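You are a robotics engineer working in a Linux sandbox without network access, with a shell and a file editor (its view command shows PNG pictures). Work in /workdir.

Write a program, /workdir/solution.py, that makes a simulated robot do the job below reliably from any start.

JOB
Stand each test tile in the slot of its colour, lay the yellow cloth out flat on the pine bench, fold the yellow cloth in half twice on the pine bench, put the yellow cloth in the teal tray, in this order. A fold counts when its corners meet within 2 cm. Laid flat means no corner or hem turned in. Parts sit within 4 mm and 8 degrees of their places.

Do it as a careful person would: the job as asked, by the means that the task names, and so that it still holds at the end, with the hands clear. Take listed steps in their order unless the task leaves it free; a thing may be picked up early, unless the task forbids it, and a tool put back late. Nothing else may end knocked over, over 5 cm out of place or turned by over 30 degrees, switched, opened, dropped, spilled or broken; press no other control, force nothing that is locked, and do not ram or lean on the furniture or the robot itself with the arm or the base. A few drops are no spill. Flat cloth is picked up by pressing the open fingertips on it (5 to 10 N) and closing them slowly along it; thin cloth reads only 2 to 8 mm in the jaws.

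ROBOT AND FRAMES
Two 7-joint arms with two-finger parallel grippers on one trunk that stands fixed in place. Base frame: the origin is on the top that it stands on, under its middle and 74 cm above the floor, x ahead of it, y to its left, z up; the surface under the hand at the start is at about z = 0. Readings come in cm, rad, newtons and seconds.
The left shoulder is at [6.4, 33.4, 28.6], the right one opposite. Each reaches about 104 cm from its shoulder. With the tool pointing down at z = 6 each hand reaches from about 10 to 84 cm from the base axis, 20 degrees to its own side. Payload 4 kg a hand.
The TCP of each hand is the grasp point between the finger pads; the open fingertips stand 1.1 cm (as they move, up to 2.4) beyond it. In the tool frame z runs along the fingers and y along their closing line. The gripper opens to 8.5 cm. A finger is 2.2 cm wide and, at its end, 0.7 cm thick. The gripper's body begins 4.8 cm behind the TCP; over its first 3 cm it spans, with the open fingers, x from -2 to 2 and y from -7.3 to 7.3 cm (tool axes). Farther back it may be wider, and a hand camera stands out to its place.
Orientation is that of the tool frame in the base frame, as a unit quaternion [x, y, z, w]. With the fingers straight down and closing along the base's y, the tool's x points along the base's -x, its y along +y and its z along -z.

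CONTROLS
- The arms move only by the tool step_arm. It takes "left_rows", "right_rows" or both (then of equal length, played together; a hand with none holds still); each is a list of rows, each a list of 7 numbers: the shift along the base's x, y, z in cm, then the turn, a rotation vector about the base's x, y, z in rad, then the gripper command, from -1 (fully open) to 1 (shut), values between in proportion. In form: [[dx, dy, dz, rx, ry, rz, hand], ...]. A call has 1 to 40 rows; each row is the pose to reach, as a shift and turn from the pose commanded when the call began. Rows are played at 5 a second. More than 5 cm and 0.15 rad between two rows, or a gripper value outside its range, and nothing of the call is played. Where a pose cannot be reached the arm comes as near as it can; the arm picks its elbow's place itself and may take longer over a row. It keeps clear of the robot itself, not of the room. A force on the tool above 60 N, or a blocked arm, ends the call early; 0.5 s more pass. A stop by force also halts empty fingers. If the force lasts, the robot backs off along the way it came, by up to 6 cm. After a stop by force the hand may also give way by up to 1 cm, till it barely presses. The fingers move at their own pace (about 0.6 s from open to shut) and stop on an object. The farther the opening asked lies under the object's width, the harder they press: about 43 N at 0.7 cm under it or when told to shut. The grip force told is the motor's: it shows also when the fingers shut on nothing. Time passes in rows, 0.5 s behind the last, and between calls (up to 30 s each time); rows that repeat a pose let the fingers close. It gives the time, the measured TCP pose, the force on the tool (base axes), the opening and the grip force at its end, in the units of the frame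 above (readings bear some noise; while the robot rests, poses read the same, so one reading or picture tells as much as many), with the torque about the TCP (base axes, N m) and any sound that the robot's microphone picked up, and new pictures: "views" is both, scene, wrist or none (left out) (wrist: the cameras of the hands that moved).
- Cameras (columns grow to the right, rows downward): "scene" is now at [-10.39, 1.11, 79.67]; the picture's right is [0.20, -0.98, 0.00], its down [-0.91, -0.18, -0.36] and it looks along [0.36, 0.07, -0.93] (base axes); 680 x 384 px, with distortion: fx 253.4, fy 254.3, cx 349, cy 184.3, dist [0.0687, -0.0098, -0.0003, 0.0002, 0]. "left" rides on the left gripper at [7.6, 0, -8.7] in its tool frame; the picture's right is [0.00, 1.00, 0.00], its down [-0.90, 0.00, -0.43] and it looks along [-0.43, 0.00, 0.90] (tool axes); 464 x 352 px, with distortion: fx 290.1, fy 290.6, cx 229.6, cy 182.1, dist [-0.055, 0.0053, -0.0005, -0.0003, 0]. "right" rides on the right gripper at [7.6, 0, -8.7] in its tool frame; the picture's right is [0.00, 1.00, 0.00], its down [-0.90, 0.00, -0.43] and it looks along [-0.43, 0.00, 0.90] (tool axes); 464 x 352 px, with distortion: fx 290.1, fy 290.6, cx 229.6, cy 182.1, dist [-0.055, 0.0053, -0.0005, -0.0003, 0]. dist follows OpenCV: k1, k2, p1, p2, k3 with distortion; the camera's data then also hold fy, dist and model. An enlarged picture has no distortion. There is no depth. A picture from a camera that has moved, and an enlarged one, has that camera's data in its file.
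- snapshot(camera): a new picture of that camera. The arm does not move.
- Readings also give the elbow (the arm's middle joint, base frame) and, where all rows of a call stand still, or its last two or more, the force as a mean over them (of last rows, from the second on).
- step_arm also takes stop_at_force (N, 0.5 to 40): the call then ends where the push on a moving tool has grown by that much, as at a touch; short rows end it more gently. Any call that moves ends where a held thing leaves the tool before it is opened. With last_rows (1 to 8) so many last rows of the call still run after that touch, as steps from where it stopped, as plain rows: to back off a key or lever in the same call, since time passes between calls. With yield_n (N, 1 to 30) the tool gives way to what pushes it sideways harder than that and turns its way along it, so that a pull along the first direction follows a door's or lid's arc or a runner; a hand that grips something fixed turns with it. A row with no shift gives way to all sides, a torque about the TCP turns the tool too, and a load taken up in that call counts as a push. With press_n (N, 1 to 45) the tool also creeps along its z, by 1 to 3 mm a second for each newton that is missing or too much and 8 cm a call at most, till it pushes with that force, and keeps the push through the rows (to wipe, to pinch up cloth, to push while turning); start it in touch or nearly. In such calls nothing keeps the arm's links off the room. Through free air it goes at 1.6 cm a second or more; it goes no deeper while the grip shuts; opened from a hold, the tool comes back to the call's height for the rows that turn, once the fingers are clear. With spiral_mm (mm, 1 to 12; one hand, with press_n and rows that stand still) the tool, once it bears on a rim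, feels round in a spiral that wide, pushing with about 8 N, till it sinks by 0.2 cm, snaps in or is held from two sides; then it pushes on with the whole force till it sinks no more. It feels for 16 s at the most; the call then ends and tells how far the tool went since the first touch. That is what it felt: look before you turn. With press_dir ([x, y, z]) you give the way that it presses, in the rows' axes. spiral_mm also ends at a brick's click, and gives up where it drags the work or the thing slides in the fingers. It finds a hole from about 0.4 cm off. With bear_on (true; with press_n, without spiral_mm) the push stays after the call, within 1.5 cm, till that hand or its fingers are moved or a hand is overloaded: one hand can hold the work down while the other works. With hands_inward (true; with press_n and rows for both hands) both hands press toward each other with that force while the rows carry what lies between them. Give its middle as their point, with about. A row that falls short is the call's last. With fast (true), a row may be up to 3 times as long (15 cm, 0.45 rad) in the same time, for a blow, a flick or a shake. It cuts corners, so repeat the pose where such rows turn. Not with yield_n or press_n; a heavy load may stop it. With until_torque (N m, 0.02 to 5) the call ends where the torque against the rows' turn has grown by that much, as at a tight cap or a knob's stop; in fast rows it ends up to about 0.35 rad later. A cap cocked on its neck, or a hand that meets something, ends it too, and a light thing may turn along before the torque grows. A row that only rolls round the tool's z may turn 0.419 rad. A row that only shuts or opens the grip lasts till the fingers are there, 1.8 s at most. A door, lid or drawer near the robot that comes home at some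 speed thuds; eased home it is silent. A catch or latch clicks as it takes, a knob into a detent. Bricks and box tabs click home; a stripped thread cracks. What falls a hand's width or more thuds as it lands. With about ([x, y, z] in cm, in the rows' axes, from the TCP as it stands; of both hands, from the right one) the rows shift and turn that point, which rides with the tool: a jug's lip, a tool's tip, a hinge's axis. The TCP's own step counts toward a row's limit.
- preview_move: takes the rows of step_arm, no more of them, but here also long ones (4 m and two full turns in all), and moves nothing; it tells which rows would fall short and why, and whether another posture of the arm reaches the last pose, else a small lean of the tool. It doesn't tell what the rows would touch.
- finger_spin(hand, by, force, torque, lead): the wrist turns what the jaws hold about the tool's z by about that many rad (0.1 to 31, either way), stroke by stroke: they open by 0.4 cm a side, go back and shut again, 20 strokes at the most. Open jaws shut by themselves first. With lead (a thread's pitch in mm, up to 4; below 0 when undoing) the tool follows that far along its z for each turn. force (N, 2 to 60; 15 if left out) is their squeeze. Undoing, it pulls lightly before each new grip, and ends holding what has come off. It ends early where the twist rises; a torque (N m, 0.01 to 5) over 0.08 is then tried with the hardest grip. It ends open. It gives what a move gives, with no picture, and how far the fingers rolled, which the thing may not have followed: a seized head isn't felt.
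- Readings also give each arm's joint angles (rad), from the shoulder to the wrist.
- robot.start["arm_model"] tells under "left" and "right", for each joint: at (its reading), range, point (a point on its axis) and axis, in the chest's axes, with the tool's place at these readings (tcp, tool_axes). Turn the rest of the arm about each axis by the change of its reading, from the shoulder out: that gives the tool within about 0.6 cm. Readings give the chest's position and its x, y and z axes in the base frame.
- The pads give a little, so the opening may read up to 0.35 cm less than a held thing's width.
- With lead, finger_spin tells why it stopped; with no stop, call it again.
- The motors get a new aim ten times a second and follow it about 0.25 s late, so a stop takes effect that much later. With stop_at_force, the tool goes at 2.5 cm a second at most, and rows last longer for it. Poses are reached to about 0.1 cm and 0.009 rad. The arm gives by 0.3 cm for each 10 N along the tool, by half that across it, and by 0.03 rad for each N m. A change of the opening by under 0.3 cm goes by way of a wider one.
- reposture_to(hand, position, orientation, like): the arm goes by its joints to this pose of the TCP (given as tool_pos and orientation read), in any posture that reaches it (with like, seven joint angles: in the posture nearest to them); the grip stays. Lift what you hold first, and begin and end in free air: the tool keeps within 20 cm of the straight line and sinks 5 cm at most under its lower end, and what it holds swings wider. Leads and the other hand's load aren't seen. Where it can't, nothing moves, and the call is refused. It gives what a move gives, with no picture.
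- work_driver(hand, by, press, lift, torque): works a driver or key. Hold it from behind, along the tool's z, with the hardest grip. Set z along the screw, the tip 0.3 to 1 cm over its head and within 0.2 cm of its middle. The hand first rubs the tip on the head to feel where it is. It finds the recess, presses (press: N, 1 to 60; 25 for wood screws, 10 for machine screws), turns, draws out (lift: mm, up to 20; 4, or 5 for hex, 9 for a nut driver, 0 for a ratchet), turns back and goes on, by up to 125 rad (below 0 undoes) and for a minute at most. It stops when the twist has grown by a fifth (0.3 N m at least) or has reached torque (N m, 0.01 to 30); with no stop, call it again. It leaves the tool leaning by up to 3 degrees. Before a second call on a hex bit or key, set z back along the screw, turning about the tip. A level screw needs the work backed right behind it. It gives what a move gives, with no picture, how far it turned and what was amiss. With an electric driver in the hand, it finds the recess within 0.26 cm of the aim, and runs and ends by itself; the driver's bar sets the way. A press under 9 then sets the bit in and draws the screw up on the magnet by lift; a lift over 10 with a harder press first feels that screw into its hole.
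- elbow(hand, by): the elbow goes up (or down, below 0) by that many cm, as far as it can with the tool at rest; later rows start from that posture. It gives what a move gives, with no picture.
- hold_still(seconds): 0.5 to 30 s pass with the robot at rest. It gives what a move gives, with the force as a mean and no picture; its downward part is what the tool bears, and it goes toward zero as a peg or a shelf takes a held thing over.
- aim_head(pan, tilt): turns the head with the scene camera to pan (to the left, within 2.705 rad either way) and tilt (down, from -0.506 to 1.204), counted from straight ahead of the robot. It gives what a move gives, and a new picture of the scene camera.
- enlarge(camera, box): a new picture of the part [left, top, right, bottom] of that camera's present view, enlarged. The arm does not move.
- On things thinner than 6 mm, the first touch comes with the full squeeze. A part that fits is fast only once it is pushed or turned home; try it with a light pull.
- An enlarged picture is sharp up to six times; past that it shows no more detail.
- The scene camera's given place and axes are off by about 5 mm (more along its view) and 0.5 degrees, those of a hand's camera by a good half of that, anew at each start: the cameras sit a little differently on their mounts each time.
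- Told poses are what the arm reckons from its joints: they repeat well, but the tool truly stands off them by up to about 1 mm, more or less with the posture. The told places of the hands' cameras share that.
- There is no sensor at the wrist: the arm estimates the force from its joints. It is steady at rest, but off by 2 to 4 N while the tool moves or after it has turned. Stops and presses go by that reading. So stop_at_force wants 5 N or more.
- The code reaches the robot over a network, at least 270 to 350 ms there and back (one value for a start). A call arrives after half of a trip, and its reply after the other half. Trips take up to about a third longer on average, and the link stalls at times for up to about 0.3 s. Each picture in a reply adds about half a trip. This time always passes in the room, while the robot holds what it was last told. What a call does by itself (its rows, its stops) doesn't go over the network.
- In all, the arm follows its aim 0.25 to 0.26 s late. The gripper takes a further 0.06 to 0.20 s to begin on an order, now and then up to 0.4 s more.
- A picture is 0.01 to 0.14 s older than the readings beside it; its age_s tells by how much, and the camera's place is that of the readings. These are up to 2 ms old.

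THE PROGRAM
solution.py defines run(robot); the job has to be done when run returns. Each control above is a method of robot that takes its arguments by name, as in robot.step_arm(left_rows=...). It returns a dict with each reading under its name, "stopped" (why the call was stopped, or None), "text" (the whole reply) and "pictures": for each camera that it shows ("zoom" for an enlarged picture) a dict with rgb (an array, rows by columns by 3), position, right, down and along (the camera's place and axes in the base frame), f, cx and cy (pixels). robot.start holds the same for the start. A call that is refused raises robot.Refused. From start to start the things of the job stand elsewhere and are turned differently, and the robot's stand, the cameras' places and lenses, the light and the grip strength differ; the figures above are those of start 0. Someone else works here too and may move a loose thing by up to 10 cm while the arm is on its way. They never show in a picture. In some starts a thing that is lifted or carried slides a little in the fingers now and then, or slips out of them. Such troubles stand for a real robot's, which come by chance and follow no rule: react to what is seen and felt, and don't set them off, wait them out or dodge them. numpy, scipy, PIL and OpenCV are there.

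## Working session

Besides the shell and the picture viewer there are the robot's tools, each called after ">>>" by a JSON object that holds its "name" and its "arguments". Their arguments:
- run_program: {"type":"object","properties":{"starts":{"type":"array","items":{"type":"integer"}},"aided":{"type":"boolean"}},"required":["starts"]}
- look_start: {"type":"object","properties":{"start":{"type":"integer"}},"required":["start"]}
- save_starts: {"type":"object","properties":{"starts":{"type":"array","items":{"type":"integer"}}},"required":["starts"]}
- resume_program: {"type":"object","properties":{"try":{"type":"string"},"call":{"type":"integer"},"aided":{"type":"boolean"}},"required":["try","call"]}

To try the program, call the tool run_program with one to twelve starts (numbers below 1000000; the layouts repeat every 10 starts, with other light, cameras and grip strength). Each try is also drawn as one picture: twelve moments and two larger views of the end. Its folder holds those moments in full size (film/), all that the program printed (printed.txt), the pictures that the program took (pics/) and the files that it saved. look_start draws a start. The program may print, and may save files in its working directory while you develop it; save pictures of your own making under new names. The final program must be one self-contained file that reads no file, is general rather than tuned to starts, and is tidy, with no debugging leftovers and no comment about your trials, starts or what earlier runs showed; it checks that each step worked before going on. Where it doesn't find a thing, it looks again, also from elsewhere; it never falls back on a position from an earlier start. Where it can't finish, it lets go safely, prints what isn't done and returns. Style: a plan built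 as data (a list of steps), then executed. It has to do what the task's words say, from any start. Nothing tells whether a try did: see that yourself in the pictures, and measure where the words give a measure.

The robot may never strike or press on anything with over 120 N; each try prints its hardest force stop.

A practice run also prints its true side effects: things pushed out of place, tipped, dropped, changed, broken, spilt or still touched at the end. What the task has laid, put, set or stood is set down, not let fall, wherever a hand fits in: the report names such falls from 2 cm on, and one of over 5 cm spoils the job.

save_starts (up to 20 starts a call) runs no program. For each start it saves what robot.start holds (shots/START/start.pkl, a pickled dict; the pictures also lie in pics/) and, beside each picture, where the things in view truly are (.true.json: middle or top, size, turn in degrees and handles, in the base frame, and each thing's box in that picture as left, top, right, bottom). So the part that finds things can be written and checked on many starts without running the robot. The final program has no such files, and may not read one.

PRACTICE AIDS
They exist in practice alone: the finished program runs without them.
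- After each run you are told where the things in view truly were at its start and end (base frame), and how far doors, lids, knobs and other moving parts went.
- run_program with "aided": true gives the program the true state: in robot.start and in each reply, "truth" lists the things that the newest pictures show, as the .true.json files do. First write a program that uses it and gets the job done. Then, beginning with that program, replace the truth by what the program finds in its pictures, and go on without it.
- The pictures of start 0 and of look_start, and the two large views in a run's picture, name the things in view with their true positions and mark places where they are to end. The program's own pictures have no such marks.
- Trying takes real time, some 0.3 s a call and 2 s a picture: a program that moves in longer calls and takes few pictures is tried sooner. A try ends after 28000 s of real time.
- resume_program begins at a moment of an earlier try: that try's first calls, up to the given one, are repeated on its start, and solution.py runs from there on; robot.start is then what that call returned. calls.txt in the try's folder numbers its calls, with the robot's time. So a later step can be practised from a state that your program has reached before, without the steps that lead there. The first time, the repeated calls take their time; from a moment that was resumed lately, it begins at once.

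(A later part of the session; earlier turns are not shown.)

```bash
cd /workdir && cat src/60_cloth.py src/65_fold.py src/70_plan.py
```

```text
# ---------------------------------------------------------------- spreading the cloth

PINCH_GAP, RELEASE_Z, HEAP_X = 4.0, 2.5, 25.0
LAY_X = {1: (18.0, 50.5), -1: (55.0, 23.0)}


def holds(rig, hands):
    return all(rig.gap(hand) > 0.1 for hand in hands)


def pinch(job, grips, force=9, steps=4, shifts=None):
    """Press the open fingertips on the cloth, close them along it and raise the ridge a little."""
    rig, shifts = job.rig, shifts or {hand: np.zeros(2) for hand in grips}
    low = {hand: altered(p, z=p[2] + 0.5 - tip_shortfall(p[6]) + length(p[4:6])) for hand, p in grips.items()}
    if rig.move(low, step=2.5):
        shares = np.r_[np.ones(5), np.linspace(1, 0, steps + 1)]
        rig.play({hand: [altered(p, xy=p[:2] + shifts[hand] * (1 - share), gap=p[6] * share) for share in shares]
                  for hand, p in low.items()}, press_n=force)
        rig.move({hand: [altered(rig.aim[hand], z=rig.aim[hand][2] + rise, gap=0) for rise in (0.05, 0.1, 0.15, 0.8, 2.2)]
                  for hand in grips})
        if holds(rig, grips):
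            return True
    job.let_go(grips)
    return False


def ways_through(stations):
    return {hand: [eased(hand, station[hand]) for station in stations] for hand in stations[0]}


def carry(rig, stations, step=4.0, **options):
    """Move the holding hands through stations, each a pose for every one of them."""
    return rig.move(ways_through(stations), step=step, despite_loss=True, **options)


def swing(start, end, heights):
    """Stations that turn and shift a pair of hands together from start to end."""
    (a, b), (c, d) = ([poses[hand][:2] for hand in HANDS] for poses in (start, end))
    stations = []
    for share, z in zip(np.linspace(0, 1, len(heights)), heights):
        half = toward(heading(a - b) + share * wrap(heading(c - d) - heading(a - b))) / 2
        half *= length(a - b) + share * (length(c - d) - length(a - b))
        middle = (a + b + share * (c + d - a - b)) / 2
        stations.append({hand: altered(start[hand] + share * (end[hand] - start[hand]), middle + side * half, z)
                         for side, hand in zip((1, -1), HANDS)})
    return stations


def release(rig, hands, way):
    """Open the fingers while they move on, so that the held ridge drops forward."""
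    now = {hand: rig.aim[hand] for hand in hands}
    rig.move({hand: [altered(p, xy=p[:2] + way * on, z=p[2] + up, gap=4.5)
                     for on, up in ((0.1, 0), (0.4, 0), (0.8, 0.1), (1.5, 0.5), (2.5, 5))] for hand, p in now.items()})


def grip_options(hand, xy, closing, gap, lean=(0, 0)):
    """Poses that close along a direction, as (cost, pose); they lean across that direction only."""
    options, side = [], across(closing)
    for half_turns in range(-3, 4):
        p = pose(xy, 0, heading(side) + half_turns * PI, side * (side @ lean), gap)
        if abs(p[3] - easy_yaw(hand, xy)) < PI:
            p = eased(hand, p, side, 0.4)
            options.append((strain(hand, p) + 2 * length(p[4:6]), p))
    return options


def footing(cloth, spot, closing):
    """The place nearest to the spot at which both fingertips stand on the cloth, or None."""
    places = spot + np.mgrid[-6:6:0.2, -6:6:0.2].reshape(2, -1).T
    tips = [closing * side * PINCH_GAP / 2 + across(closing) * end * 0.8 for side in (1, -1) for end in (1, -1)]
    places = places[np.all([cloth.depth(places + tip) > 0.85 for tip in tips], 0)]
    return places[np.linalg.norm(places - spot, axis=1).argmin()] if len(places) else None


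def grips_near(job, cloth, hand, spot, closings, lean=(0, 0)):
    """Grips of a hand near a spot of the cloth, as (cost, pose)."""
    return [(cost + 0.5 * length(place - spot) + 0.3 * job.overhang(p) + 0.15 * abs(p[3] - job.rig.aim[hand][3]), p)
            for closing in closings if (place := footing(cloth, spot, closing)) is not None
            for cost, p in grip_options(hand, place, closing, PINCH_GAP, lean)]


def splay(span):
    """How far two hands lean apart to hold this near together."""
    return np.interp(span, [9, 14], [0.22, 0])


class Hold:
    """A grip of both hands on the cloth, and the way along x in which they lay it out."""

    def __init__(self, job, cloth, grips, taut):
        left, right = (grips[hand][:2] for hand in HANDS)
        self.grips, self.taut, self.line, self.span = grips, taut, unit(left - right), length(left - right)
        self.turn, self.y = wrap(PI / 2 - heading(self.line)), job.place[1]
        self.way = 1 if (cloth.middle - right) @ across(self.line) > -1.5 else -1
        self.hang = SIDE if taut and self.span > 21 else SIDE + 4.5

    def shifts(self):
        """How the hands move while they close, so that they do not pull against each other."""
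        return {hand: -side * self.line * abs(across(toward(self.grips[hand][3])) @ self.line) * PINCH_GAP / 2
                for side, hand in zip((1, -1), HANDS)}

    def laying(self, span):
        """The stations from the cloth hanging to its lying on the bench."""
        return [{hand: pose([np.interp(share, [0, 1], LAY_X[self.way]), self.y] + OUTWARD[hand] * span / 2, z,
                            grip[3] + self.turn, [self.way * lean, 0] + OUTWARD[hand] * splay(span))
                 for hand, grip in self.grips.items()}
                for share, z, lean in ((0, self.hang, 0.45), (0.45, self.hang / 2 + 1, 0.35),
                                       (0.9, RELEASE_Z + 0.5, 0.05), (1, RELEASE_Z, 0))]

    def lifting(self, held, span):
        return swing(held, self.laying(span)[0], (9, 18, self.hang - 4, self.hang))

    def feasible(self, rig):
        above = [{hand: altered(p, z=max(p[2], TRAVEL_Z)) for hand, p in poses.items()} for poses in (rig.aim, self.grips)]
        rest = ways_through(self.lifting(self.grips, self.span) + self.laying(self.span)[1:])
        return rig.reaches({hand: [above[0][hand], above[1][hand], altered(self.grips[hand], z=1), *rest[hand]] for hand in HANDS})


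def holds_at(job, cloth, marks, taut):
    """The holds at two landmarks that suit the arms, easiest first."""
    found = []
    for left, right in (marks, marks[::-1]):
        line, span = unit(left.at - right.at), length(left.at - right.at) - 4
        turn = wrap(PI / 2 - heading(line))
        if abs(turn) > 2:
            continue
        choices = []
        for side, hand, mark in zip((1, -1), HANDS, (left, right)):
            closings = [mark.forward, mark.backward] + [line, across(line)] * (mark.trueness < 0.6)
            choices.append([])
            for cost, p in grips_near(job, cloth, hand, mark.at, closings, side * line * splay(span)):
                end = pose(job.place + OUTWARD[hand] * (span if taut else SIDE + 4) / 2, RELEASE_Z, p[3] + turn)
                cost += strain(hand, eased(hand, end)) + 0.3 * job.overhang(end) + LENGTHWISE * abs(across(toward(p[3])) @ line)
                choices[-1].append((cost, p))
        for (left_cost, left_grip), (right_cost, right_grip) in itertools.product(*choices):
            hold = Hold(job, cloth, {'left': left_grip, 'right': right_grip}, taut)
            cost = left_cost + right_cost + 0.5 * abs(turn)
            if cost < 14:
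                found.append((cost + crowding(left_grip, right_grip) + crowding(*hold.laying(hold.span)[-1].values()), hold))
    return [hold for cost, hold in sorted(found, key=lambda hold: hold[0]) if cost < 14]


def plan_hold(job, cloth, doubtful):
    """The most promising hold that the arms can reach, or None."""
    for merit, straight, *marks in pairs_of(cloth, doubtful)[:8]:
        for hold in holds_at(job, cloth, marks, straight > 0.6)[:2] if merit > 0.8 else []:
            if hold.feasible(job.rig):
                return hold
    return None


def lay_by_hold(rig, hold):
    """Lift the cloth, draw it taut between the hands and lay it down by dragging it along x."""
    held = {hand: rig.aim[hand] for hand in HANDS}
    span = length(held['left'][:2] - held['right'][:2])
    if carry(rig, hold.lifting(held, span)) and not hold.taut and holds(rig, HANDS):
        span = max(span, SIDE + 5)
        if not carry(rig, hold.laying(span)[:1], step=0.3, stop_at_force=6):
            span = abs(rig.aim['left'][1] - rig.aim['right'][1]) - 0.8
    carry(rig, hold.laying(span), step=2.6)
    release(rig, HANDS, np.array([hold.way, 0]))


def plan_point(job, cloth, spot, closings):
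    """The easiest grip of the right hand near a spot, or else in the middle of the cloth."""
    options = (grips_near(job, cloth, 'right', spot, closings)
               or grips_near(job, cloth, 'right', cloth.deepest(), [toward(angle) for angle in np.arange(4) * PI / 4]))
    if not options:
        raise Trouble('there is no place on the cloth for the fingertips')
    return {'right': min(options, key=lambda option: option[0] + 0.5 * abs(option[1][3] - PI))[1]}


def lay_by_point(job, y):
    """Let the cloth hang from the right hand and drag it out along y, so that a corner trails."""
    rig, held = job.rig, job.rig.aim['right']
    stations = [{'right': pose((HEAP_X, y + on), z, held[3], (0.4 * lean, -lean))}
                for on, z, lean in ((10, 32, 0.3), (23, 38, 0.45), (3, 19, 0.3), (-13, RELEASE_Z + 0.5, 0), (-16, RELEASE_Z, 0))]
    rig.move({'left': job.aside('left', y + 15)})
    carry(rig, [{'right': altered(held, z=18)}] + stations[:2])
    carry(rig, stations[2:], step=2.8)
    release(rig, ['right'], np.array([0, -1]))
    job.last_seen['cloth'] = np.array([HEAP_X, y])


def clear_tray(job):
    """Where the cloth reaches to the tray, lift that part over the rim and lay the cloth aside."""
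    for _ in range(5):
        cloth = job.find('cloth')
        tray = Patch(cloth.picture, 'teal', cloth.middle, TRAY_RIM_Z / 2)
        if tray.area < 30 or (apart := cdist(cloth.outline, tray.outline).min(1)).min() > 2:
            return
        tip = cloth.outline[apart.argmin()]
        away = unit(cloth.middle - tip)
        grips = plan_point(job, cloth, tip + 4.2 * away, [across(away)])
        if job.hover(grips, cloth, 2.0) and pinch(job, grips):
            carry(job.rig, [{'right': altered(grips['right'], xy=tip + away * on, z=z, gap=0)}
                            for on, z in ((2, 3.5), (-1, 6), (-1.5, 12), (4, 14))], step=1.8)
            lay_by_point(job, cloth.middle[1] + 2)
    raise Trouble('the cloth does not come clear of the tray')


def tug(job, cloth, way):
    """Press on the two corners that face this way along x and draw the cloth smooth by them."""
    rig, (middle, axis, sizes) = job.rig, cloth.rectangle()
    inner = cloth.origin + np.argwhere(cloth.depths > 1.5)[:, ::-1] * cloth.CELL
    spots = {hand: inner[(inner @ (way * axis + side * across(axis))).argmax()] for side, hand in zip((1, -1), HANDS)}
    reach = np.clip(way * (WORK_X - 3 - middle[0]) + 3, 3, 8)
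    tips, ends = {}, {}
    for side, hand in zip((1, -1), HANDS):
        end = middle + way * axis * (sizes[0] / 2 - 1.5 + reach) + side * across(axis) * (SIDE / 2 - 1.1)
        tips[hand] = eased(hand, pose(spots[hand], 0, PI))
        ends[hand] = eased(hand, altered(tips[hand], xy=end))
    if job.hover(tips, cloth, 1.0) and rig.move({hand: altered(p, z=0.6 + length(p[4:6])) for hand, p in tips.items()}, step=2.5):
        shares = np.r_[np.zeros(5), np.linspace(0, 1, int(reach / 0.7) + 3), 1]
        rig.play({hand: [altered(p + share * (ends[hand] - p), z=rig.aim[hand][2]) for share in shares] for hand, p in tips.items()},
                 press_n=7, press_dir=[0, 0, -1])
    rig.move({hand: altered(rig.aim[hand], z=HOVER_Z) for hand in HANDS})


def lies_flat(cloth, slack=0.0):
    corner, side = misfit(cloth)
    return np.abs(cloth.rectangle()[2] - SIDE).max() < 0.7 + slack and corner < 1.1 + slack and side < 1.0 + slack


def spread_cloth(job):
    doubtful, tugs, areas = [], [], []
    for attempt in range(MAXTRY):
        cloth = job.find('cloth')
        if lies_flat(cloth, 0.02 * attempt):
            return cloth
        opened = cloth.area / SIDE ** 2
        if tugs and opened > 0.78:
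            tug(job, cloth, tugs.pop(0))
            continue
        areas.append(opened)
        stuck = len(areas) > 4 and max(areas[-4:]) < min(0.6, areas[-5] + 0.03)
        hold = None if stuck else plan_hold(job, cloth, doubtful)
        if hold:
            grips = hold.grips
        else:
            corner = max(corners_of(cloth), key=lambda mark: mark.trueness - sum(length(mark.at - spot) < 6 for spot in doubtful))
            grips, areas = plan_point(job, cloth, corner.at, [corner.forward, corner.backward]), []
        if not (job.hover(grips, cloth, 1.2 if opened > 0.6 else 3.0) and pinch(job, grips, shifts=hold and hold.shifts())):
            doubtful += [grip[:2] for grip in grips.values()]
            continue
        if hold:
            lay_by_hold(job.rig, hold)
            job.last_seen['cloth'], tugs = job.place + [4 * hold.way - 3, 0], [-hold.way, hold.way][::TUG_ORDER]
        else:
            lay_by_point(job, job.place[1])
        doubtful = [job.rig.aim[hand][:2] for hand in grips]
    raise Trouble('the cloth does not come to lie flat')


# ---------------------------------------------------------------- folding and stowing

FOLD1_WAY, AHEAD, PACKET_X = toward(np.radians(50)), np.array([1.0, 0]), 26.0
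FOLD2_GAP, FOLD2_FORCE, FOLD2_STEPS, FOLD2_INSET = 7.0, 10, 6, 2.4
WHOLE, STRIP, PACKET = np.array([SIDE, SIDE]), np.array([SIDE / 2, SIDE]), np.array([SIDE / 2, SIDE / 2])


def lay_by_crease(rig, end, way, drop):
    """Lift a held crease until the cloth hangs by drop, then drag it down along way to the poses end."""
    def station(on, z):
        lean = AHEAD * np.interp(end['right'][0] + way[0] * on, [15, 33], [0.6, 0])
        return {hand: altered(p, xy=p[:2] + way * on, z=z, lean=p[4:6] + lean) for hand, p in end.items()}

    held, back, low = {hand: rig.aim[hand] for hand in end}, -drop - 2.5, end['right'][2]
    top, stations = drop + 2.5 + low, [{hand: altered(p, z=drop * 0.7) for hand, p in held.items()}]
    if len(end) == 2:
        stations += swing(held, station(back, 0), [top] * 4)
    else:
        stations += [{hand: altered(p, z=top) for hand, p in held.items()}, station(back, top)]
    arrived = carry(rig, stations, step=2.5, hold=2)
    arrived &= carry(rig, [station(back + 0.5, top - 2), station(back + drop * 0.45, drop * 0.65 + low / 2),
                           station(back + drop * 0.85, drop * 0.2 + low), station(0, low)], step=1.5)
    arrived &= holds(rig, end)
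    release(rig, end, way)
    return arrived


def turned(grips, turn, middle, z):
    """The shut grips, turned together about their middle and put with it at a new place."""
    centre, matrix = np.mean([p[:2] for p in grips.values()], 0), np.c_[toward(turn), across(toward(turn))]
    return {hand: altered(p, middle + matrix @ (p[:2] - centre), z, p[3] + turn, matrix @ p[4:6], 0)
            for hand, p in grips.items()}


def first_crease(job, cloth):
    """Grips at the middles of the side hems; the strip is laid aslant, where both arms reach across it."""
    middle, axis, sizes = cloth.rectangle()
    grips = {hand: eased(hand, pose(middle + side * across(axis) * (sizes[1] / 2 - 1.9), 0, heading(axis) + PI / 2, gap=4.5),
                         across(axis), 0.3) for side, hand in zip((1, -1), HANDS)}
    return grips, axis, FOLD1_WAY, job.place + [0, 4], 9, 4


def second_crease(job, cloth):
    """Grips across the strip; the hand at its open side stands upright to gather both layers."""
    middle, axis, sizes = cloth.rectangle()
    side = axis if sizes[0] < sizes[1] else across(axis)
    side, half = side * np.sign(side @ FOLD1_WAY), sizes.min() / 2
    grips = {'left': pose(middle + side * (half - 1.8), 0, heading(side) + PI, side * 0.35, FOLD2_GAP),
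             'right': pose(middle - side * (half - FOLD2_INSET), 0, heading(side), gap=FOLD2_GAP)}
    return grips, -across(side), AHEAD, np.array([PACKET_X, job.place[1] + 5]), FOLD2_FORCE, FOLD2_STEPS


def has_shape(cloth, sizes):
    spare = np.sort(cloth.rectangle()[2]) - sizes
    return spare.max() < 1.3 and spare.min() > -2.2 and misfit(cloth)[0] < 2.6


def expect(cloth, sizes):
    if not has_shape(cloth, sizes):
        raise Askew('the cloth does not lie square')
    return cloth


def fold(job, crease, before, after):
    """Fold the cloth in half by lifting its middle line and laying it down again."""
    for _ in range(4):
        cloth = expect(job.find('cloth'), before)
        grips, axis, way, place, force, steps = crease(job, cloth)
        if job.hover(grips, cloth, 1.0) and pinch(job, grips, force, steps):
            gap = grips['right'][6]
            end = turned(grips, wrap(heading(way) - heading(axis)), place + way * (SIDE / 4 - gap / 2), 1.0)
            job.last_seen['cloth'] = place
            if not lay_by_crease(job.rig, end, way, SIDE / 2 - gap / 2):
                raise Askew('the cloth slipped while it was folded')
            return expect(job.find('cloth'), after)
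    raise Askew('the fingers do not get hold of the cloth')


def stow(job):
    """Take the folded cloth by its last crease and lay it into the tray."""
    for _ in range(4):
        goal, way, _ = job.find('tray').rectangle()
        cloth = expect(job.find('cloth'), PACKET)
        middle, axis, sizes = cloth.rectangle()
        side, crease, half = across(axis), middle + axis * sizes[0] / 2, sizes[1] / 2
        depth, shift, force = (0.9, -2.25, 8) if STOW != 1 else (2.9, 0, 12)
        grips = {'left': pose(crease - depth * axis + side * (half - 1.8), 0.3, heading(side) + PI, side * 0.3, 4.5),
                 'right': pose(crease - depth * axis - side * (half - 2.0), 0.3, heading(side), -side * 0.05, 4.5)}
        if STOW == 2:
            grips = {'right': pose(crease - depth * axis, 0.3, heading(side), gap=4.5)}
        if job.hover(grips, cloth, 1.0) and pinch(job, grips, force, 5, {hand: axis * shift for hand in grips}):
            end = turned(grips, heading(way) - heading(axis), goal + way * (3.6 if STOW != 1 else 1.8), 2.6)
            job.last_seen['cloth'] = goal
            if not lay_by_crease(job.rig, end, way, sizes[0] - (3.0 if STOW != 1 else 5.0)):
                raise Askew('the cloth slipped on its way to the tray')
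            cloth = expect(job.find('cloth'), PACKET)
            if np.abs((cloth.outline - goal) @ np.c_[way, across(way)]).max() > TRAY_HALF:
                raise Askew('the cloth does not lie within the tray')
            return
    raise Askew('the fingers do not get hold of the folded cloth')


# ---------------------------------------------------------------- the plan

MAKE_ROOM, SPREAD = 'free the cloth from the tray', 'lay the cloth out flat'
# Each step: what it does, its action and arguments, and the step to go back to if the cloth ends askew.
PLAN = [
    ('find the rest', find_rest, (), None),
    *((f'stand the {colour} tile in its slot', place_tile, (colour,), None) for colour in TILE_COLOURS),
    (MAKE_ROOM, clear_tray, (), None),
    ('slide the tray aside', make_room, (), None),
    (SPREAD, spread_cloth, (), None),
    ('fold the cloth in half', fold, (first_crease, WHOLE, STRIP), SPREAD),
    ('fold the cloth in half again', fold, (second_crease, STRIP, PACKET), SPREAD),
    ('slide the tray back', return_tray, (), None),
    ('put the cloth in the tray', stow, (), MAKE_ROOM),
]
MOST_SETBACKS = 5


def withdraw(job):
    """Open the hands and take them up and apart."""
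    job.let_go(HANDS)
    job.rig.part()


def run(robot):
    job, names, index, setbacks = Job(robot), [step[0] for step in PLAN], 0, 0
    while index < len(PLAN):
        name, action, arguments, back_to = PLAN[index]
        try:
            action(job, *arguments)
            index += 1
        except (Trouble, robot.Refused) as trouble:
            print(f'Could not {name}: {trouble}.')
            setbacks += 1
            if not isinstance(trouble, Askew) or setbacks > MOST_SETBACKS:
                break
            index = names.index(back_to)
    withdraw(job)
    print('Not done: ' + '; '.join(names[index:]) + '.' if index < len(PLAN) else 'The job is done.')
```

```bash
cd /workdir && cat src/10_motion.py src/20_vision.py src/30_shape.py
```

```text
"""Stand the test tiles in their slots, then spread, fold and stow the yellow cloth.

Lengths are in cm and angles in rad, in the base frame. A pose is the vector
[x, y, z, yaw, lean x, lean y, opening]: the place of the shut fingertips, the turn of the hand
about the vertical (0 with its camera toward -x), the way the wrist leans from above the
fingertips, and the opening of the fingers.
"""
import itertools

import cv2
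import numpy as np
from scipy.ndimage import gaussian_filter1d, map_coordinates
from scipy.optimize import least_squares
from scipy.spatial.distance import cdist
from scipy.spatial.transform import Rotation

PI = np.pi
HANDS = ('left', 'right')
OTHER = {'left': 'right', 'right': 'left'}
OUTWARD = {'left': np.array([0, 1.0]), 'right': np.array([0, -1.0])}
SHOULDER = {'left': np.array([6.4, 33.4, 28.6]), 'right': np.array([6.4, -33.4, 28.6])}
UPPER_ARM, FOREARM, WRIST_TO_TIP, TCP_TO_TIP, OPEN = 42.1, 31.4, 33.4, 2.4, 8.5
DOWN = Rotation.from_quat([0, 1, 0, 0])
TRAVEL_Z, GIVE_PER_NEWTON = 17.0, 0.03
# Balls that fill a hand: x, y, z from the fingertips in the tool's axes, and the radius.
HAND_BALLS = np.array([[0, 0, -2, 2], [0, 5, -8, 2.5], [0, -5, -8, 2.5], [7.6, 0, -11, 3],
                       [0, 0, -12, 4], [0, 0, -19, 5], [0, 0, -26, 5.2], [0, 0, -33, 5.5]])


class Trouble(Exception):
    """A step cannot be finished."""


class Askew(Trouble):
    """The cloth has lost its shape and has to be spread again."""


# ---------------------------------------------------------------- geometry

def length(v):
    return float(np.linalg.norm(v))


def unit(v):
    return np.asarray(v, float) / (length(v) + 1e-12)


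def heading(v):
    return float(np.arctan2(v[1], v[0]))


def toward(angle):
    return np.array([np.cos(angle), np.sin(angle)])


def across(v):
    return np.array([-v[1], v[0]])


def wrap(angle, period=2 * PI):
    return (angle + period / 2) % period - period / 2


def pose(xy, z, yaw=PI, lean=(0, 0), gap=0.0):
    return np.array([xy[0], xy[1], z, yaw, lean[0], lean[1], gap], float)


def altered(p, xy=None, z=None, yaw=None, lean=None, gap=None):
    p = p.copy()
    for where, value in ((slice(0, 2), xy), (2, z), (3, yaw), (slice(4, 6), lean), (6, gap)):
        if value is not None:
            p[where] = value
    return p


def rotation(p):
    return Rotation.from_rotvec([-p[5], p[4], 0]) * Rotation.from_rotvec([0, 0, p[3]]) * DOWN


def tcp(p):
    return p[:3] - rotation(p).apply([0, 0, TCP_TO_TIP])


def tip_shortfall(gap):
    """How far open fingertips end short of shut ones."""
    return float(np.interp(gap, [0, 2, 3.5, 5, 6.5, 8.5], [0, 0, 0.1, 0.3, 0.6, 1.3]))


def easy_yaw(hand, xy):
    """The yaw at which the last joint is in the middle of its range."""
    return heading(np.asarray(xy)[:2] - SHOULDER[hand][:2]) + PI


def reach_strain(hand, p):
    """Zero where the wrist is well in reach and the elbow does not swing out behind the robot."""
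    wrist = p[:3] - rotation(p).apply([0, 0, WRIST_TO_TIP]) - SHOULDER[hand]
    d = length(wrist)
    bend = np.arccos(np.clip((UPPER_ARM ** 2 + d * d - FOREARM ** 2) / (2 * UPPER_ARM * d), -1, 1))
    return max(0, 27 - d) + max(0, d - 70) + 30 * max(0, np.arcsin(wrist[2] / d) + bend - 1.8)


def strain(hand, p):
    return reach_strain(hand, p) + 30 * max(0, abs(p[3] - easy_yaw(hand, p)) - 2.7)


def eased(hand, p, axis=None, most=0.7):
    """The pose with the least extra lean along the axis that brings it into easy reach."""
    if axis is None:
        axis = unit(p[:2] - SHOULDER[hand][:2])
    leans = sorted(np.arange(-most, most + 0.01, 0.05), key=abs)
    best = p
    for lean in leans:
        if reach_strain(hand, best) == 0:
            break
        best = min(best, altered(p, lean=p[4:6] + axis * lean), key=lambda q: reach_strain(hand, q))
    return best


def arm_points(hand, p):
    """Points along the upper arm and forearm, with the elbow up, and along the hand."""
    shoulder, along = SHOULDER[hand], rotation(p).apply([0, 0, 1])
    wrist = p[:3] - WRIST_TO_TIP * along
    d, line = length(wrist - shoulder), unit(wrist - shoulder)
    on = np.clip((UPPER_ARM ** 2 + d * d - FOREARM ** 2) / (2 * d), 0, UPPER_ARM)
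    elbow = shoulder + on * line + np.sqrt(UPPER_ARM ** 2 - on ** 2) * unit([0, 0, 1] - line * line[2])
    return (np.vstack([np.linspace(shoulder, elbow, 10), np.linspace(elbow, wrist, 10)]),
            np.linspace(wrist, p[:3] - 10 * along, 8))


def crowding(left, right):
    """Zero where the two hands, and the arms behind them, keep well clear of each other."""
    balls = [p[:3] + rotation(p).apply(HAND_BALLS[:, :3]) for p in (left, right)]
    hands = (cdist(*balls) - HAND_BALLS[:, 3, None] - HAND_BALLS[None, :, 3]).min()
    (arm, hand), (other_arm, other_hand) = arm_points('left', left), arm_points('right', right)
    arms = min(cdist(arm, np.vstack([other_arm, other_hand])).min(), cdist(hand, other_arm).min())
    return 2 * max(0, 0.8 - hands) + max(0, 17.5 - arms)


def look_pose(xy, height, yaw=PI, tilt=0.3):
    """The pose whose camera, at this height, has the spot in the part clear of the fingers."""
    p = pose((0, 0), 0, yaw, toward(yaw) * tilt, OPEN)
    camera, ray = rotation(p).apply([[7.6, 0, -8.7 - TCP_TO_TIP], [-0.26, 0, 0.97]])
    p[:3] = np.array([xy[0], xy[1], 0]) + ray / ray[2] * height - camera
    return p


# ---------------------------------------------------------------- motion

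class Rig:
    """The robot, moved by poses."""

    def __init__(self, robot):
        self.robot, self.state, self.aim = robot, dict(robot.start), {}
        self.camera_error = np.zeros(6)
        for hand, sign in (('left', -1), ('right', 1)):
            yaw = easy_yaw(hand, self.state[hand + '_tool_pos'])
            yaw += sign * self.state[hand + '_joint angles'][6]
            self.aim[hand] = pose((0, 0), 0, yaw, gap=self.gap(hand) if self.gap(hand) > 1 else 0)
            self.aim[hand] = self.measured(hand)

    def gap(self, hand):
        return self.state[hand + '_finger_gap']

    def measured(self, hand):
        turn = Rotation.from_quat(self.state[hand + '_orientation'])
        up, aim = turn.apply([0, 0, -1]), self.aim[hand]
        lean = unit(up[:2]) * np.arccos(np.clip(up[2], -1, 1))
        yaw = (Rotation.from_rotvec([lean[1], -lean[0], 0]) * turn * DOWN.inv()).as_rotvec()[2]
        tip = np.array(self.state[hand + '_tool_pos']) - TCP_TO_TIP * up
        return pose(tip, tip[2], aim[3] + wrap(yaw - aim[3]), lean, aim[6])

    def call(self, control, **arguments):
        reply = getattr(self.robot, control)(**arguments)
        self.state.update({'pictures': {}, **reply})
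        return reply

    def rows(self, hand, track):
        back, origin = rotation(self.aim[hand]).inv(), tcp(self.aim[hand])
        return [np.r_[tcp(p) - origin, (rotation(p) * back).as_rotvec(),
                      np.clip(1 - 2 * p[6] / OPEN, -1, 1)].tolist() for p in track]

    def play(self, tracks, **options):
        """Play one call of poses for each hand; tell whether it ran to its end."""
        rows = {hand + '_rows': self.rows(hand, track) for hand, track in tracks.items()}
        reply = self.call('step_arm', **rows, **options)
        complete = not reply['stopped']
        for hand, track in tracks.items():
            self.aim[hand] = track[-1]
            self.aim[hand] = self.measured(hand)
            miss = self.aim[hand] - track[-1]
            if 'press_n' in options:
                self.aim[hand][2] -= GIVE_PER_NEWTON * options['press_n']
            elif length(miss[:3]) > 1 or length(miss[3:6]) > 0.1:
                complete = False
        return complete

    def tracks(self, ways, step, turn=0.135):
        ways = {hand: [self.aim[hand], *np.atleast_2d(way)] for hand, way in ways.items()}
        tracks = {hand: [] for hand in ways}
        for i in range(max(map(len, ways.values())) - 1):
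            legs = {hand: (way[min(i, len(way) - 1)], way[min(i + 1, len(way) - 1)])
                    for hand, way in ways.items()}
            count = int(np.ceil(max(max(length(b[:3] - a[:3]) / step, length(b[3:6] - a[3:6]) / turn, 1)
                                    for a, b in legs.values())))
            for hand, (a, b) in legs.items():
                tracks[hand] += [a + (b - a) * (j + 1) / count for j in range(count)]
        return tracks

    def move(self, ways, step=4.4, hold=0, views='none', despite_loss=False, **options):
        """Take the hands together through their poses; tell whether they arrived."""
        tracks = {hand: track + track[-1:] * hold for hand, track in self.tracks(ways, step).items()}
        count = total = len(next(iter(tracks.values())))
        while count > 40 or any(length(p[3:6] - self.aim[hand][3:6]) > 2.9
                                for hand, track in tracks.items() for p in track[:count]):
            count -= 1
        complete = self.play({hand: track[:count] for hand, track in tracks.items()},
                             views=views if count == total else 'none', **options)
        if despite_loss and 'left the tool' in (self.state['stopped'] or ''):
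            count = min(total - 1, 1 + min(range(count), key=lambda i: sum(
                length(track[i][:3] - self.aim[hand][:3]) for hand, track in tracks.items())))
        elif count == total or not complete:
            return complete
        return self.move({hand: track[count:] for hand, track in tracks.items()}, 4.5, 0, views, despite_loss, **options)

    def reaches(self, ways):
        """Whether the arms could follow these poses without falling short or meeting."""
        rows = {hand + '_rows': self.rows(hand, track[:40]) for hand, track in self.tracks(ways, 25, 0.9).items()}
        try:
            return 'short' not in self.call('preview_move', **rows)['text']
        except self.robot.Refused:
            return False

    def travel(self, goals, **options):
        """Go up, over the things on the bench and down to the goals."""
        ways, parting = {}, 4.0 * (crowding(*(altered(self.aim[hand], z=TRAVEL_Z) for hand in HANDS)) > 0)
        for hand, goal in goals.items():
            now = self.aim[hand]
            if length(goal[:2] - now[:2]) < 4 and abs(goal[3] - now[3]) < 0.5:
                ways[hand] = [now, now, goal]
            else:
                ways[hand] = [altered(now, xy=now[:2] + parting * OUTWARD[hand], z=max(now[2], TRAVEL_Z)),
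                              altered(goal, z=max(goal[2], TRAVEL_Z)), goal]
        return self.move(ways, **options)

    def part(self):
        """Take the hands away from each other, one after the other."""
        for hand in HANDS:
            now = self.aim[hand]
            away = altered(now, xy=now[:2] + 8 * OUTWARD[hand], z=max(now[2], TRAVEL_Z - 4))
            self.move({hand: eased(hand, away)})

    def picture(self, camera):
        """The picture that came with the last call, or else a new one."""
        if camera not in (self.state.get('pictures') or {}):
            self.call('snapshot', camera=camera)
        picture = dict(self.state['pictures'][camera])
        picture['position'] = np.array(picture['position'], float)
        if camera in HANDS:
            picture['gap'] = self.gap(camera)
        return corrected(picture, self.camera_error) if camera == 'right' else picture

    def look(self, spot, height, yaws=None, also=None):
        """A picture of the spot from the right hand, while the left hand goes to also."""
        now = self.aim['right'][3]
        views = [look_pose(spot, height, yaw, tilt) for yaw in yaws or np.arange(2, 7) * PI / 4
                 for tilt in np.arange(0.3, -0.35, -0.1)]
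        view = min(views, key=lambda p: strain('right', p) + 0.3 * abs(p[3] - now)
                   - 3 * p[4:6] @ toward(p[3]))
        goals = {'right': eased('right', view)}
        if also is not None:
            goals['left'] = also
        if any(length(goal - self.aim[hand]) > 0.4 for hand, goal in goals.items()):
            if not self.travel(goals, hold=2, views='wrist'):
                self.part()
                self.travel(goals, hold=2, views='wrist')
        return self.picture('right')


# ---------------------------------------------------------------- vision

def axes_of(picture):
    return np.array([picture['right'], picture['down'], picture['along']], float)


def distortion(picture, x, y):
    k1, k2, p1, p2, k3 = picture.get('dist', [0] * 5)
    r2 = x * x + y * y
    radial = r2 * (k1 + r2 * (k2 + r2 * k3))
    return (x * radial + 2 * p1 * x * y + p2 * (r2 + 2 * x * x),
            y * radial + p1 * (r2 + 2 * y * y) + 2 * p2 * x * y)


def project(picture, points):
    local = (np.asarray(points, float) - picture['position']) @ axes_of(picture).T
    x, y = (np.clip(local[..., i] / np.maximum(local[..., 2], 0.1), -2, 2) for i in (0, 1))
    dx, dy = distortion(picture, x, y)
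    return np.stack([picture['cx'] + picture['f'] * (x + dx),
                     picture['cy'] + picture.get('fy', picture['f']) * (y + dy)], -1)


def on_plane(picture, pixels, z):
    """Where the rays through these pixels meet the height z."""
    pixels = np.asarray(pixels, float)
    x = u = (pixels[..., 0] - picture['cx']) / picture['f']
    y = v = (pixels[..., 1] - picture['cy']) / picture.get('fy', picture['f'])
    for _ in range(6):
        dx, dy = distortion(picture, x, y)
        x, y = u - dx, v - dy
    rays = np.stack([x, y, np.ones_like(x)], -1) @ axes_of(picture)
    origin = np.asarray(picture['position'], float)
    return origin[:2] + rays[..., :2] * ((z - origin[2]) / np.minimum(rays[..., 2:], -0.05))


def corrected(picture, error):
    """The picture with its camera shifted and turned by error, given in the camera's own axes."""
    axes = axes_of(picture)
    right, down, along = Rotation.from_rotvec(error[3:]).as_matrix() @ axes
    return dict(picture, position=picture['position'] + error[:3] @ axes, right=right, down=down, along=along)


def tints(picture):
    """Per pixel: redness, yellowness and lightness as logarithms, relative to the bench's wood."""
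    level = np.log(cv2.GaussianBlur(picture['rgb'].astype(np.float32), (0, 0), 0.7) + 4)
    tint = np.dstack([level[..., 0] - level[..., 1], level[..., 1] - level[..., 2], level[..., 1]])
    woody = (tint[..., 0] > 0.22) & (tint[..., 0] < 0.7) & (np.abs(tint[..., 1] - 1.45 * tint[..., 0]) < 0.3)
    return tint - (np.median(tint[woody], 0) if woody.mean() > 0.03 else np.float32([0.35, 0.5, 4.5]))


COLOURS = {
    'yellow': lambda red, yellow, light: (yellow - 1.45 * red > 0.33) & (yellow > 0.08) & (red > -0.36),
    'teal': lambda red, yellow, light: (red < -0.5) & (yellow > -0.57) & (yellow < -0.28),
    'blue': lambda red, yellow, light: (red < -0.38) & (yellow < -0.55),
    'green': lambda red, yellow, light: (red < -0.48) & (yellow > -0.25),
    'red': lambda red, yellow, light: (red > 0.15) & (yellow - red < -0.55),
    'cream': lambda red, yellow, light: (red < -0.19) & (red > -0.42) & (yellow > -0.47) & (yellow < -0.05)
    & (light > 0.3) & (light > cv2.dilate(cv2.blur(light, (3, 3)), disc(5)) - 0.2),
}


def coloured(picture, colour):
    if 'tints' not in picture:
        picture['tints'] = tints(picture)
    return COLOURS[colour](*np.moveaxis(picture['tints'], 2, 0))


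def unobstructed(picture):
    """The part of a hand's picture that neither its frame nor the fingers cut."""
    rows, columns = np.indices(picture['rgb'].shape[:2])
    clear = (rows > 1) & (rows < rows.max() - 1) & (columns > 1) & (columns < columns.max() - 1)
    if 'gap' in picture:
        clear &= (rows < picture['cy'] + 30) | (np.abs(columns - picture['cx']) < 11.5 * picture['gap'] - 10)
    return clear


def disc(radius):
    return cv2.getStructuringElement(cv2.MORPH_ELLIPSE, (2 * radius + 1, 2 * radius + 1))


def evenly_spaced(loop):
    """A closed chain of cells, smoothed and with its points one cell apart."""
    loop = gaussian_filter1d(loop.astype(float), 1.2, axis=0, mode='wrap')
    loop = np.vstack([loop, loop[:1]])
    run = np.r_[0, np.cumsum(np.linalg.norm(np.diff(loop, axis=0), axis=1))]
    return np.stack([np.interp(np.arange(0, run[-1] + 0.01), run, loop[:, i]) for i in (0, 1)], -1)


class Patch:
    """The largest patch of one colour, seen from above on a level plane."""
    CELL, HALF = 0.2, 45

    def __init__(self, picture, colour, centre, z):
        self.picture, self.colour, self.z, self.origin = picture, colour, z, np.asarray(centre, float) - self.HALF
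        steps = np.arange(0, 2 * self.HALF, self.CELL)
        x, y = np.meshgrid(self.origin[0] + steps, self.origin[1] + steps)
        pixels = project(picture, np.dstack([x, y, np.full_like(x, z)])).astype(np.float32)
        self.seen, self.raw = (cv2.remap(mask.astype(np.float32), pixels, None, cv2.INTER_LINEAR) > 0.5
                               for mask in (unobstructed(picture), coloured(picture, colour)))
        mask = cv2.morphologyEx(np.uint8(self.raw & self.seen), cv2.MORPH_CLOSE, disc(2))
        contours = cv2.findContours(mask, cv2.RETR_EXTERNAL, cv2.CHAIN_APPROX_NONE)[0]
        self.mask, self.area = np.zeros_like(mask), 0.0
        if contours:
            contour = max(contours, key=cv2.contourArea)
            cv2.drawContours(self.mask, [contour], 0, 1, -1)
            self.area = self.mask.sum() * self.CELL ** 2
            self.outline = self.origin + evenly_spaced(contour[::-1, 0]) * self.CELL  # anticlockwise
            self.middle = self.origin + np.argwhere(self.mask).mean(0)[::-1] * self.CELL
            self.whole = bool(self.seen[cv2.dilate(self.mask, disc(2)) > 0].all())
            self.depths = cv2.distanceTransform(self.mask, cv2.DIST_L2, 5) * self.CELL

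    def cells(self, points):
        index = np.round((np.asarray(points) - self.origin) / self.CELL).astype(int)
        index = np.clip(index, 0, len(self.mask) - 1)
        return index[..., 1], index[..., 0]

    def depth(self, points):
        """How far inside the patch the points lie."""
        return self.depths[self.cells(points)]

    def unevenness(self, points):
        """How much the lightness varies among the points; ridges and flaps show in it."""
        pixels = project(self.picture, np.c_[points, np.full(len(points), self.z)])
        return float(map_coordinates(self.picture['tints'][..., 2], pixels.T[::-1], order=1, mode='nearest').std())

    def deepest(self):
        return self.origin + np.array(np.unravel_index(self.depths.argmax(), self.depths.shape))[::-1] * self.CELL

    def rectangle(self):
        """Middle, the axis nearest to x, and the sizes along and across it."""
        middle, sizes, degrees = cv2.minAreaRect(self.outline.astype(np.float32))
        angle = wrap(np.radians(degrees), PI / 2)
        swapped = abs(wrap(np.radians(degrees) - angle, PI)) > 0.1
        return np.array(middle), toward(angle), np.array(sizes[::-1] if swapped else sizes)

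    def unmoved(self, picture, slack):
        """Whether a new picture shows the patch's outline within slack of where it was."""
        new, rim = Patch(picture, self.colour, self.origin + self.HALF, self.z), disc(int(slack / self.CELL))
        near = cv2.dilate(self.mask, disc(int(8 / self.CELL))) > 0
        gone = (cv2.erode(self.mask & self.raw, rim) > 0) & new.seen & (cv2.dilate(np.uint8(new.raw), disc(2)) == 0)
        come = (cv2.dilate(self.mask, rim) == 0) & near & (new.mask > 0)
        return (gone.sum() + come.sum()) * self.CELL ** 2 < 5


def blobs(picture, colour, least):
    """The pixels of each patch of a colour that has at least so many, largest first."""
    mask = cv2.morphologyEx(np.uint8(coloured(picture, colour)), cv2.MORPH_OPEN, disc(1))
    count, labels, stats, _ = cv2.connectedComponentsWithStats(mask)
    order = sorted(range(1, count), key=lambda i: -stats[i, cv2.CC_STAT_AREA])
    return [np.argwhere(labels == i)[:, ::-1] for i in order if stats[i, cv2.CC_STAT_AREA] >= least]


def glimpse(picture, colour, z):
    """Roughly where the largest patch of a colour within the arms' reach lies, or None."""
    spots = [on_plane(picture, pixels.mean(0), z) for pixels in blobs(picture, colour, 25)]
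    return next((spot for spot in spots if 8 < spot[0] < 65 and abs(spot[1]) < 110), None)


# ---------------------------------------------------------------- the cloth's outline

SIDE = 27.6


def stretch(cloth, index, start, end):
    """The outline from start to end, in cm along it from its point of this index."""
    steps = np.arange(start / cloth.CELL, end / cloth.CELL, np.sign(end - start)).astype(int)
    return cloth.outline[(index + steps) % len(cloth.outline)]


def line_through(points):
    """Middle, direction and roughness of a run of points."""
    middle = points.mean(0)
    way = np.linalg.svd(points - middle, full_matrices=False)[2][0]
    return middle, way * np.sign(way @ (points[-1] - points[0])), float(np.std((points - middle) @ across(way)))


class Landmark:
    """A point of the outline, the lines that leave it, and how like a true corner it looks."""

    def __init__(self, cloth, index):
        self.index, self.at = index % len(cloth.outline), cloth.outline[index % len(cloth.outline)]
        a, self.forward, rough_a = line_through(stretch(cloth, index, 0.8, 5))
        b, self.backward, rough_b = line_through(stretch(cloth, index, -0.8, -5))
        angle = (heading(self.backward) - heading(self.forward)) % (2 * PI)
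        if 0.8 < angle < 2.2:
            meeting = a + self.forward * np.linalg.solve(np.c_[self.forward, -self.backward], b - a)[0]
            self.at = meeting if length(meeting - self.at) < 0.9 else self.at
        inside = [self.at + u * self.forward + v * self.backward
                  for u, v in itertools.product(np.arange(0.7, 5, 0.5), repeat=2) if u + v < 6.5]
        square = np.exp(-((angle - PI / 2) / 0.33) ** 2 - (max(rough_a, rough_b) / 0.25) ** 2)
        smooth = np.exp(-(cloth.unevenness(inside) / 0.07) ** 2)
        self.trueness = max(square * (0.55 + 0.45 * smooth), np.interp(angle, [1.1, 2.0], [0.4, 0]))


def corners_of(cloth):
    outline, reach = cloth.outline, int(2 / cloth.CELL)
    ahead, behind = np.roll(outline, -reach, 0) - outline, outline - np.roll(outline, reach, 0)
    turn = wrap(np.arctan2(ahead[:, 1], ahead[:, 0]) - np.arctan2(behind[:, 1], behind[:, 0]))
    sharpest = np.max([np.roll(turn, shift) for shift in range(-reach, reach + 1)], 0)
    return [Landmark(cloth, index) for index in np.flatnonzero((turn == sharpest) & (turn > 0.5))]


def flank_end(cloth, corner, sign):
    """Where the outline stops running straight on from a corner."""
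    flank = stretch(cloth, corner.index, 0, sign * SIDE)
    count = 10
    while count < len(flank) and np.abs((flank[:count] - flank[0]) @ across(unit(flank[count] - flank[0]))).max() < 0.7:
        count += 2
    return Landmark(cloth, corner.index + sign * (count - 10))


def straightness(cloth, start, end):
    """Near one where the outline runs straight from start to end, else near zero."""
    run = (end.index - start.index) % len(cloth.outline) * cloth.CELL
    inward = (stretch(cloth, start.index, 0, run) - start.at) @ across(unit(end.at - start.at))
    return np.exp(-(inward.min() / 2) ** 2 - (inward.max() / 3) ** 2)


def pairs_of(cloth, doubtful):
    """Pairs of places to hold, best first, as (merit, straightness, one, other); a whole hem is best."""
    corners = corners_of(cloth)
    pairs = list(itertools.combinations(corners, 2))
    pairs += [(corner, flank_end(cloth, corner, sign)) for corner in corners for sign in (1, -1)]
    rated = []
    for a, b in pairs:
        span, trueness = length(b.at - a.at), np.sort([a.trueness, b.trueness])
        if span > 14:
            straight = max(straightness(cloth, a, b), straightness(cloth, b, a))
            hem = straight * np.interp(span, [14, 22, 26, SIDE + 0.8, SIDE + 2], [0.3, 0.55, 1, 1, 0])
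            merit = trueness @ [0.6, 1] + hem * (0.3 + trueness[1]) + 0.5 * min(span, 24) / 24
            merit -= 0.25 * sum(length(end.at - spot) < 6 for spot in doubtful for end in (a, b))
            rated.append((merit, straight, a, b))
    return sorted(rated, key=lambda pair: -pair[0])


def misfit(cloth):
    """How far the outline stays short of its rectangle: at the corners, and along the sides."""
    middle, axis, sizes = cloth.rectangle()
    local = (cloth.outline - middle) @ np.c_[axis, across(axis)]
    corners = [np.linalg.norm(local - sizes / 2 * signs, axis=1).min()
               for signs in itertools.product((1, -1), repeat=2)]
    return max(corners), float((sizes / 2 - np.abs(local)).min(1).max())
```

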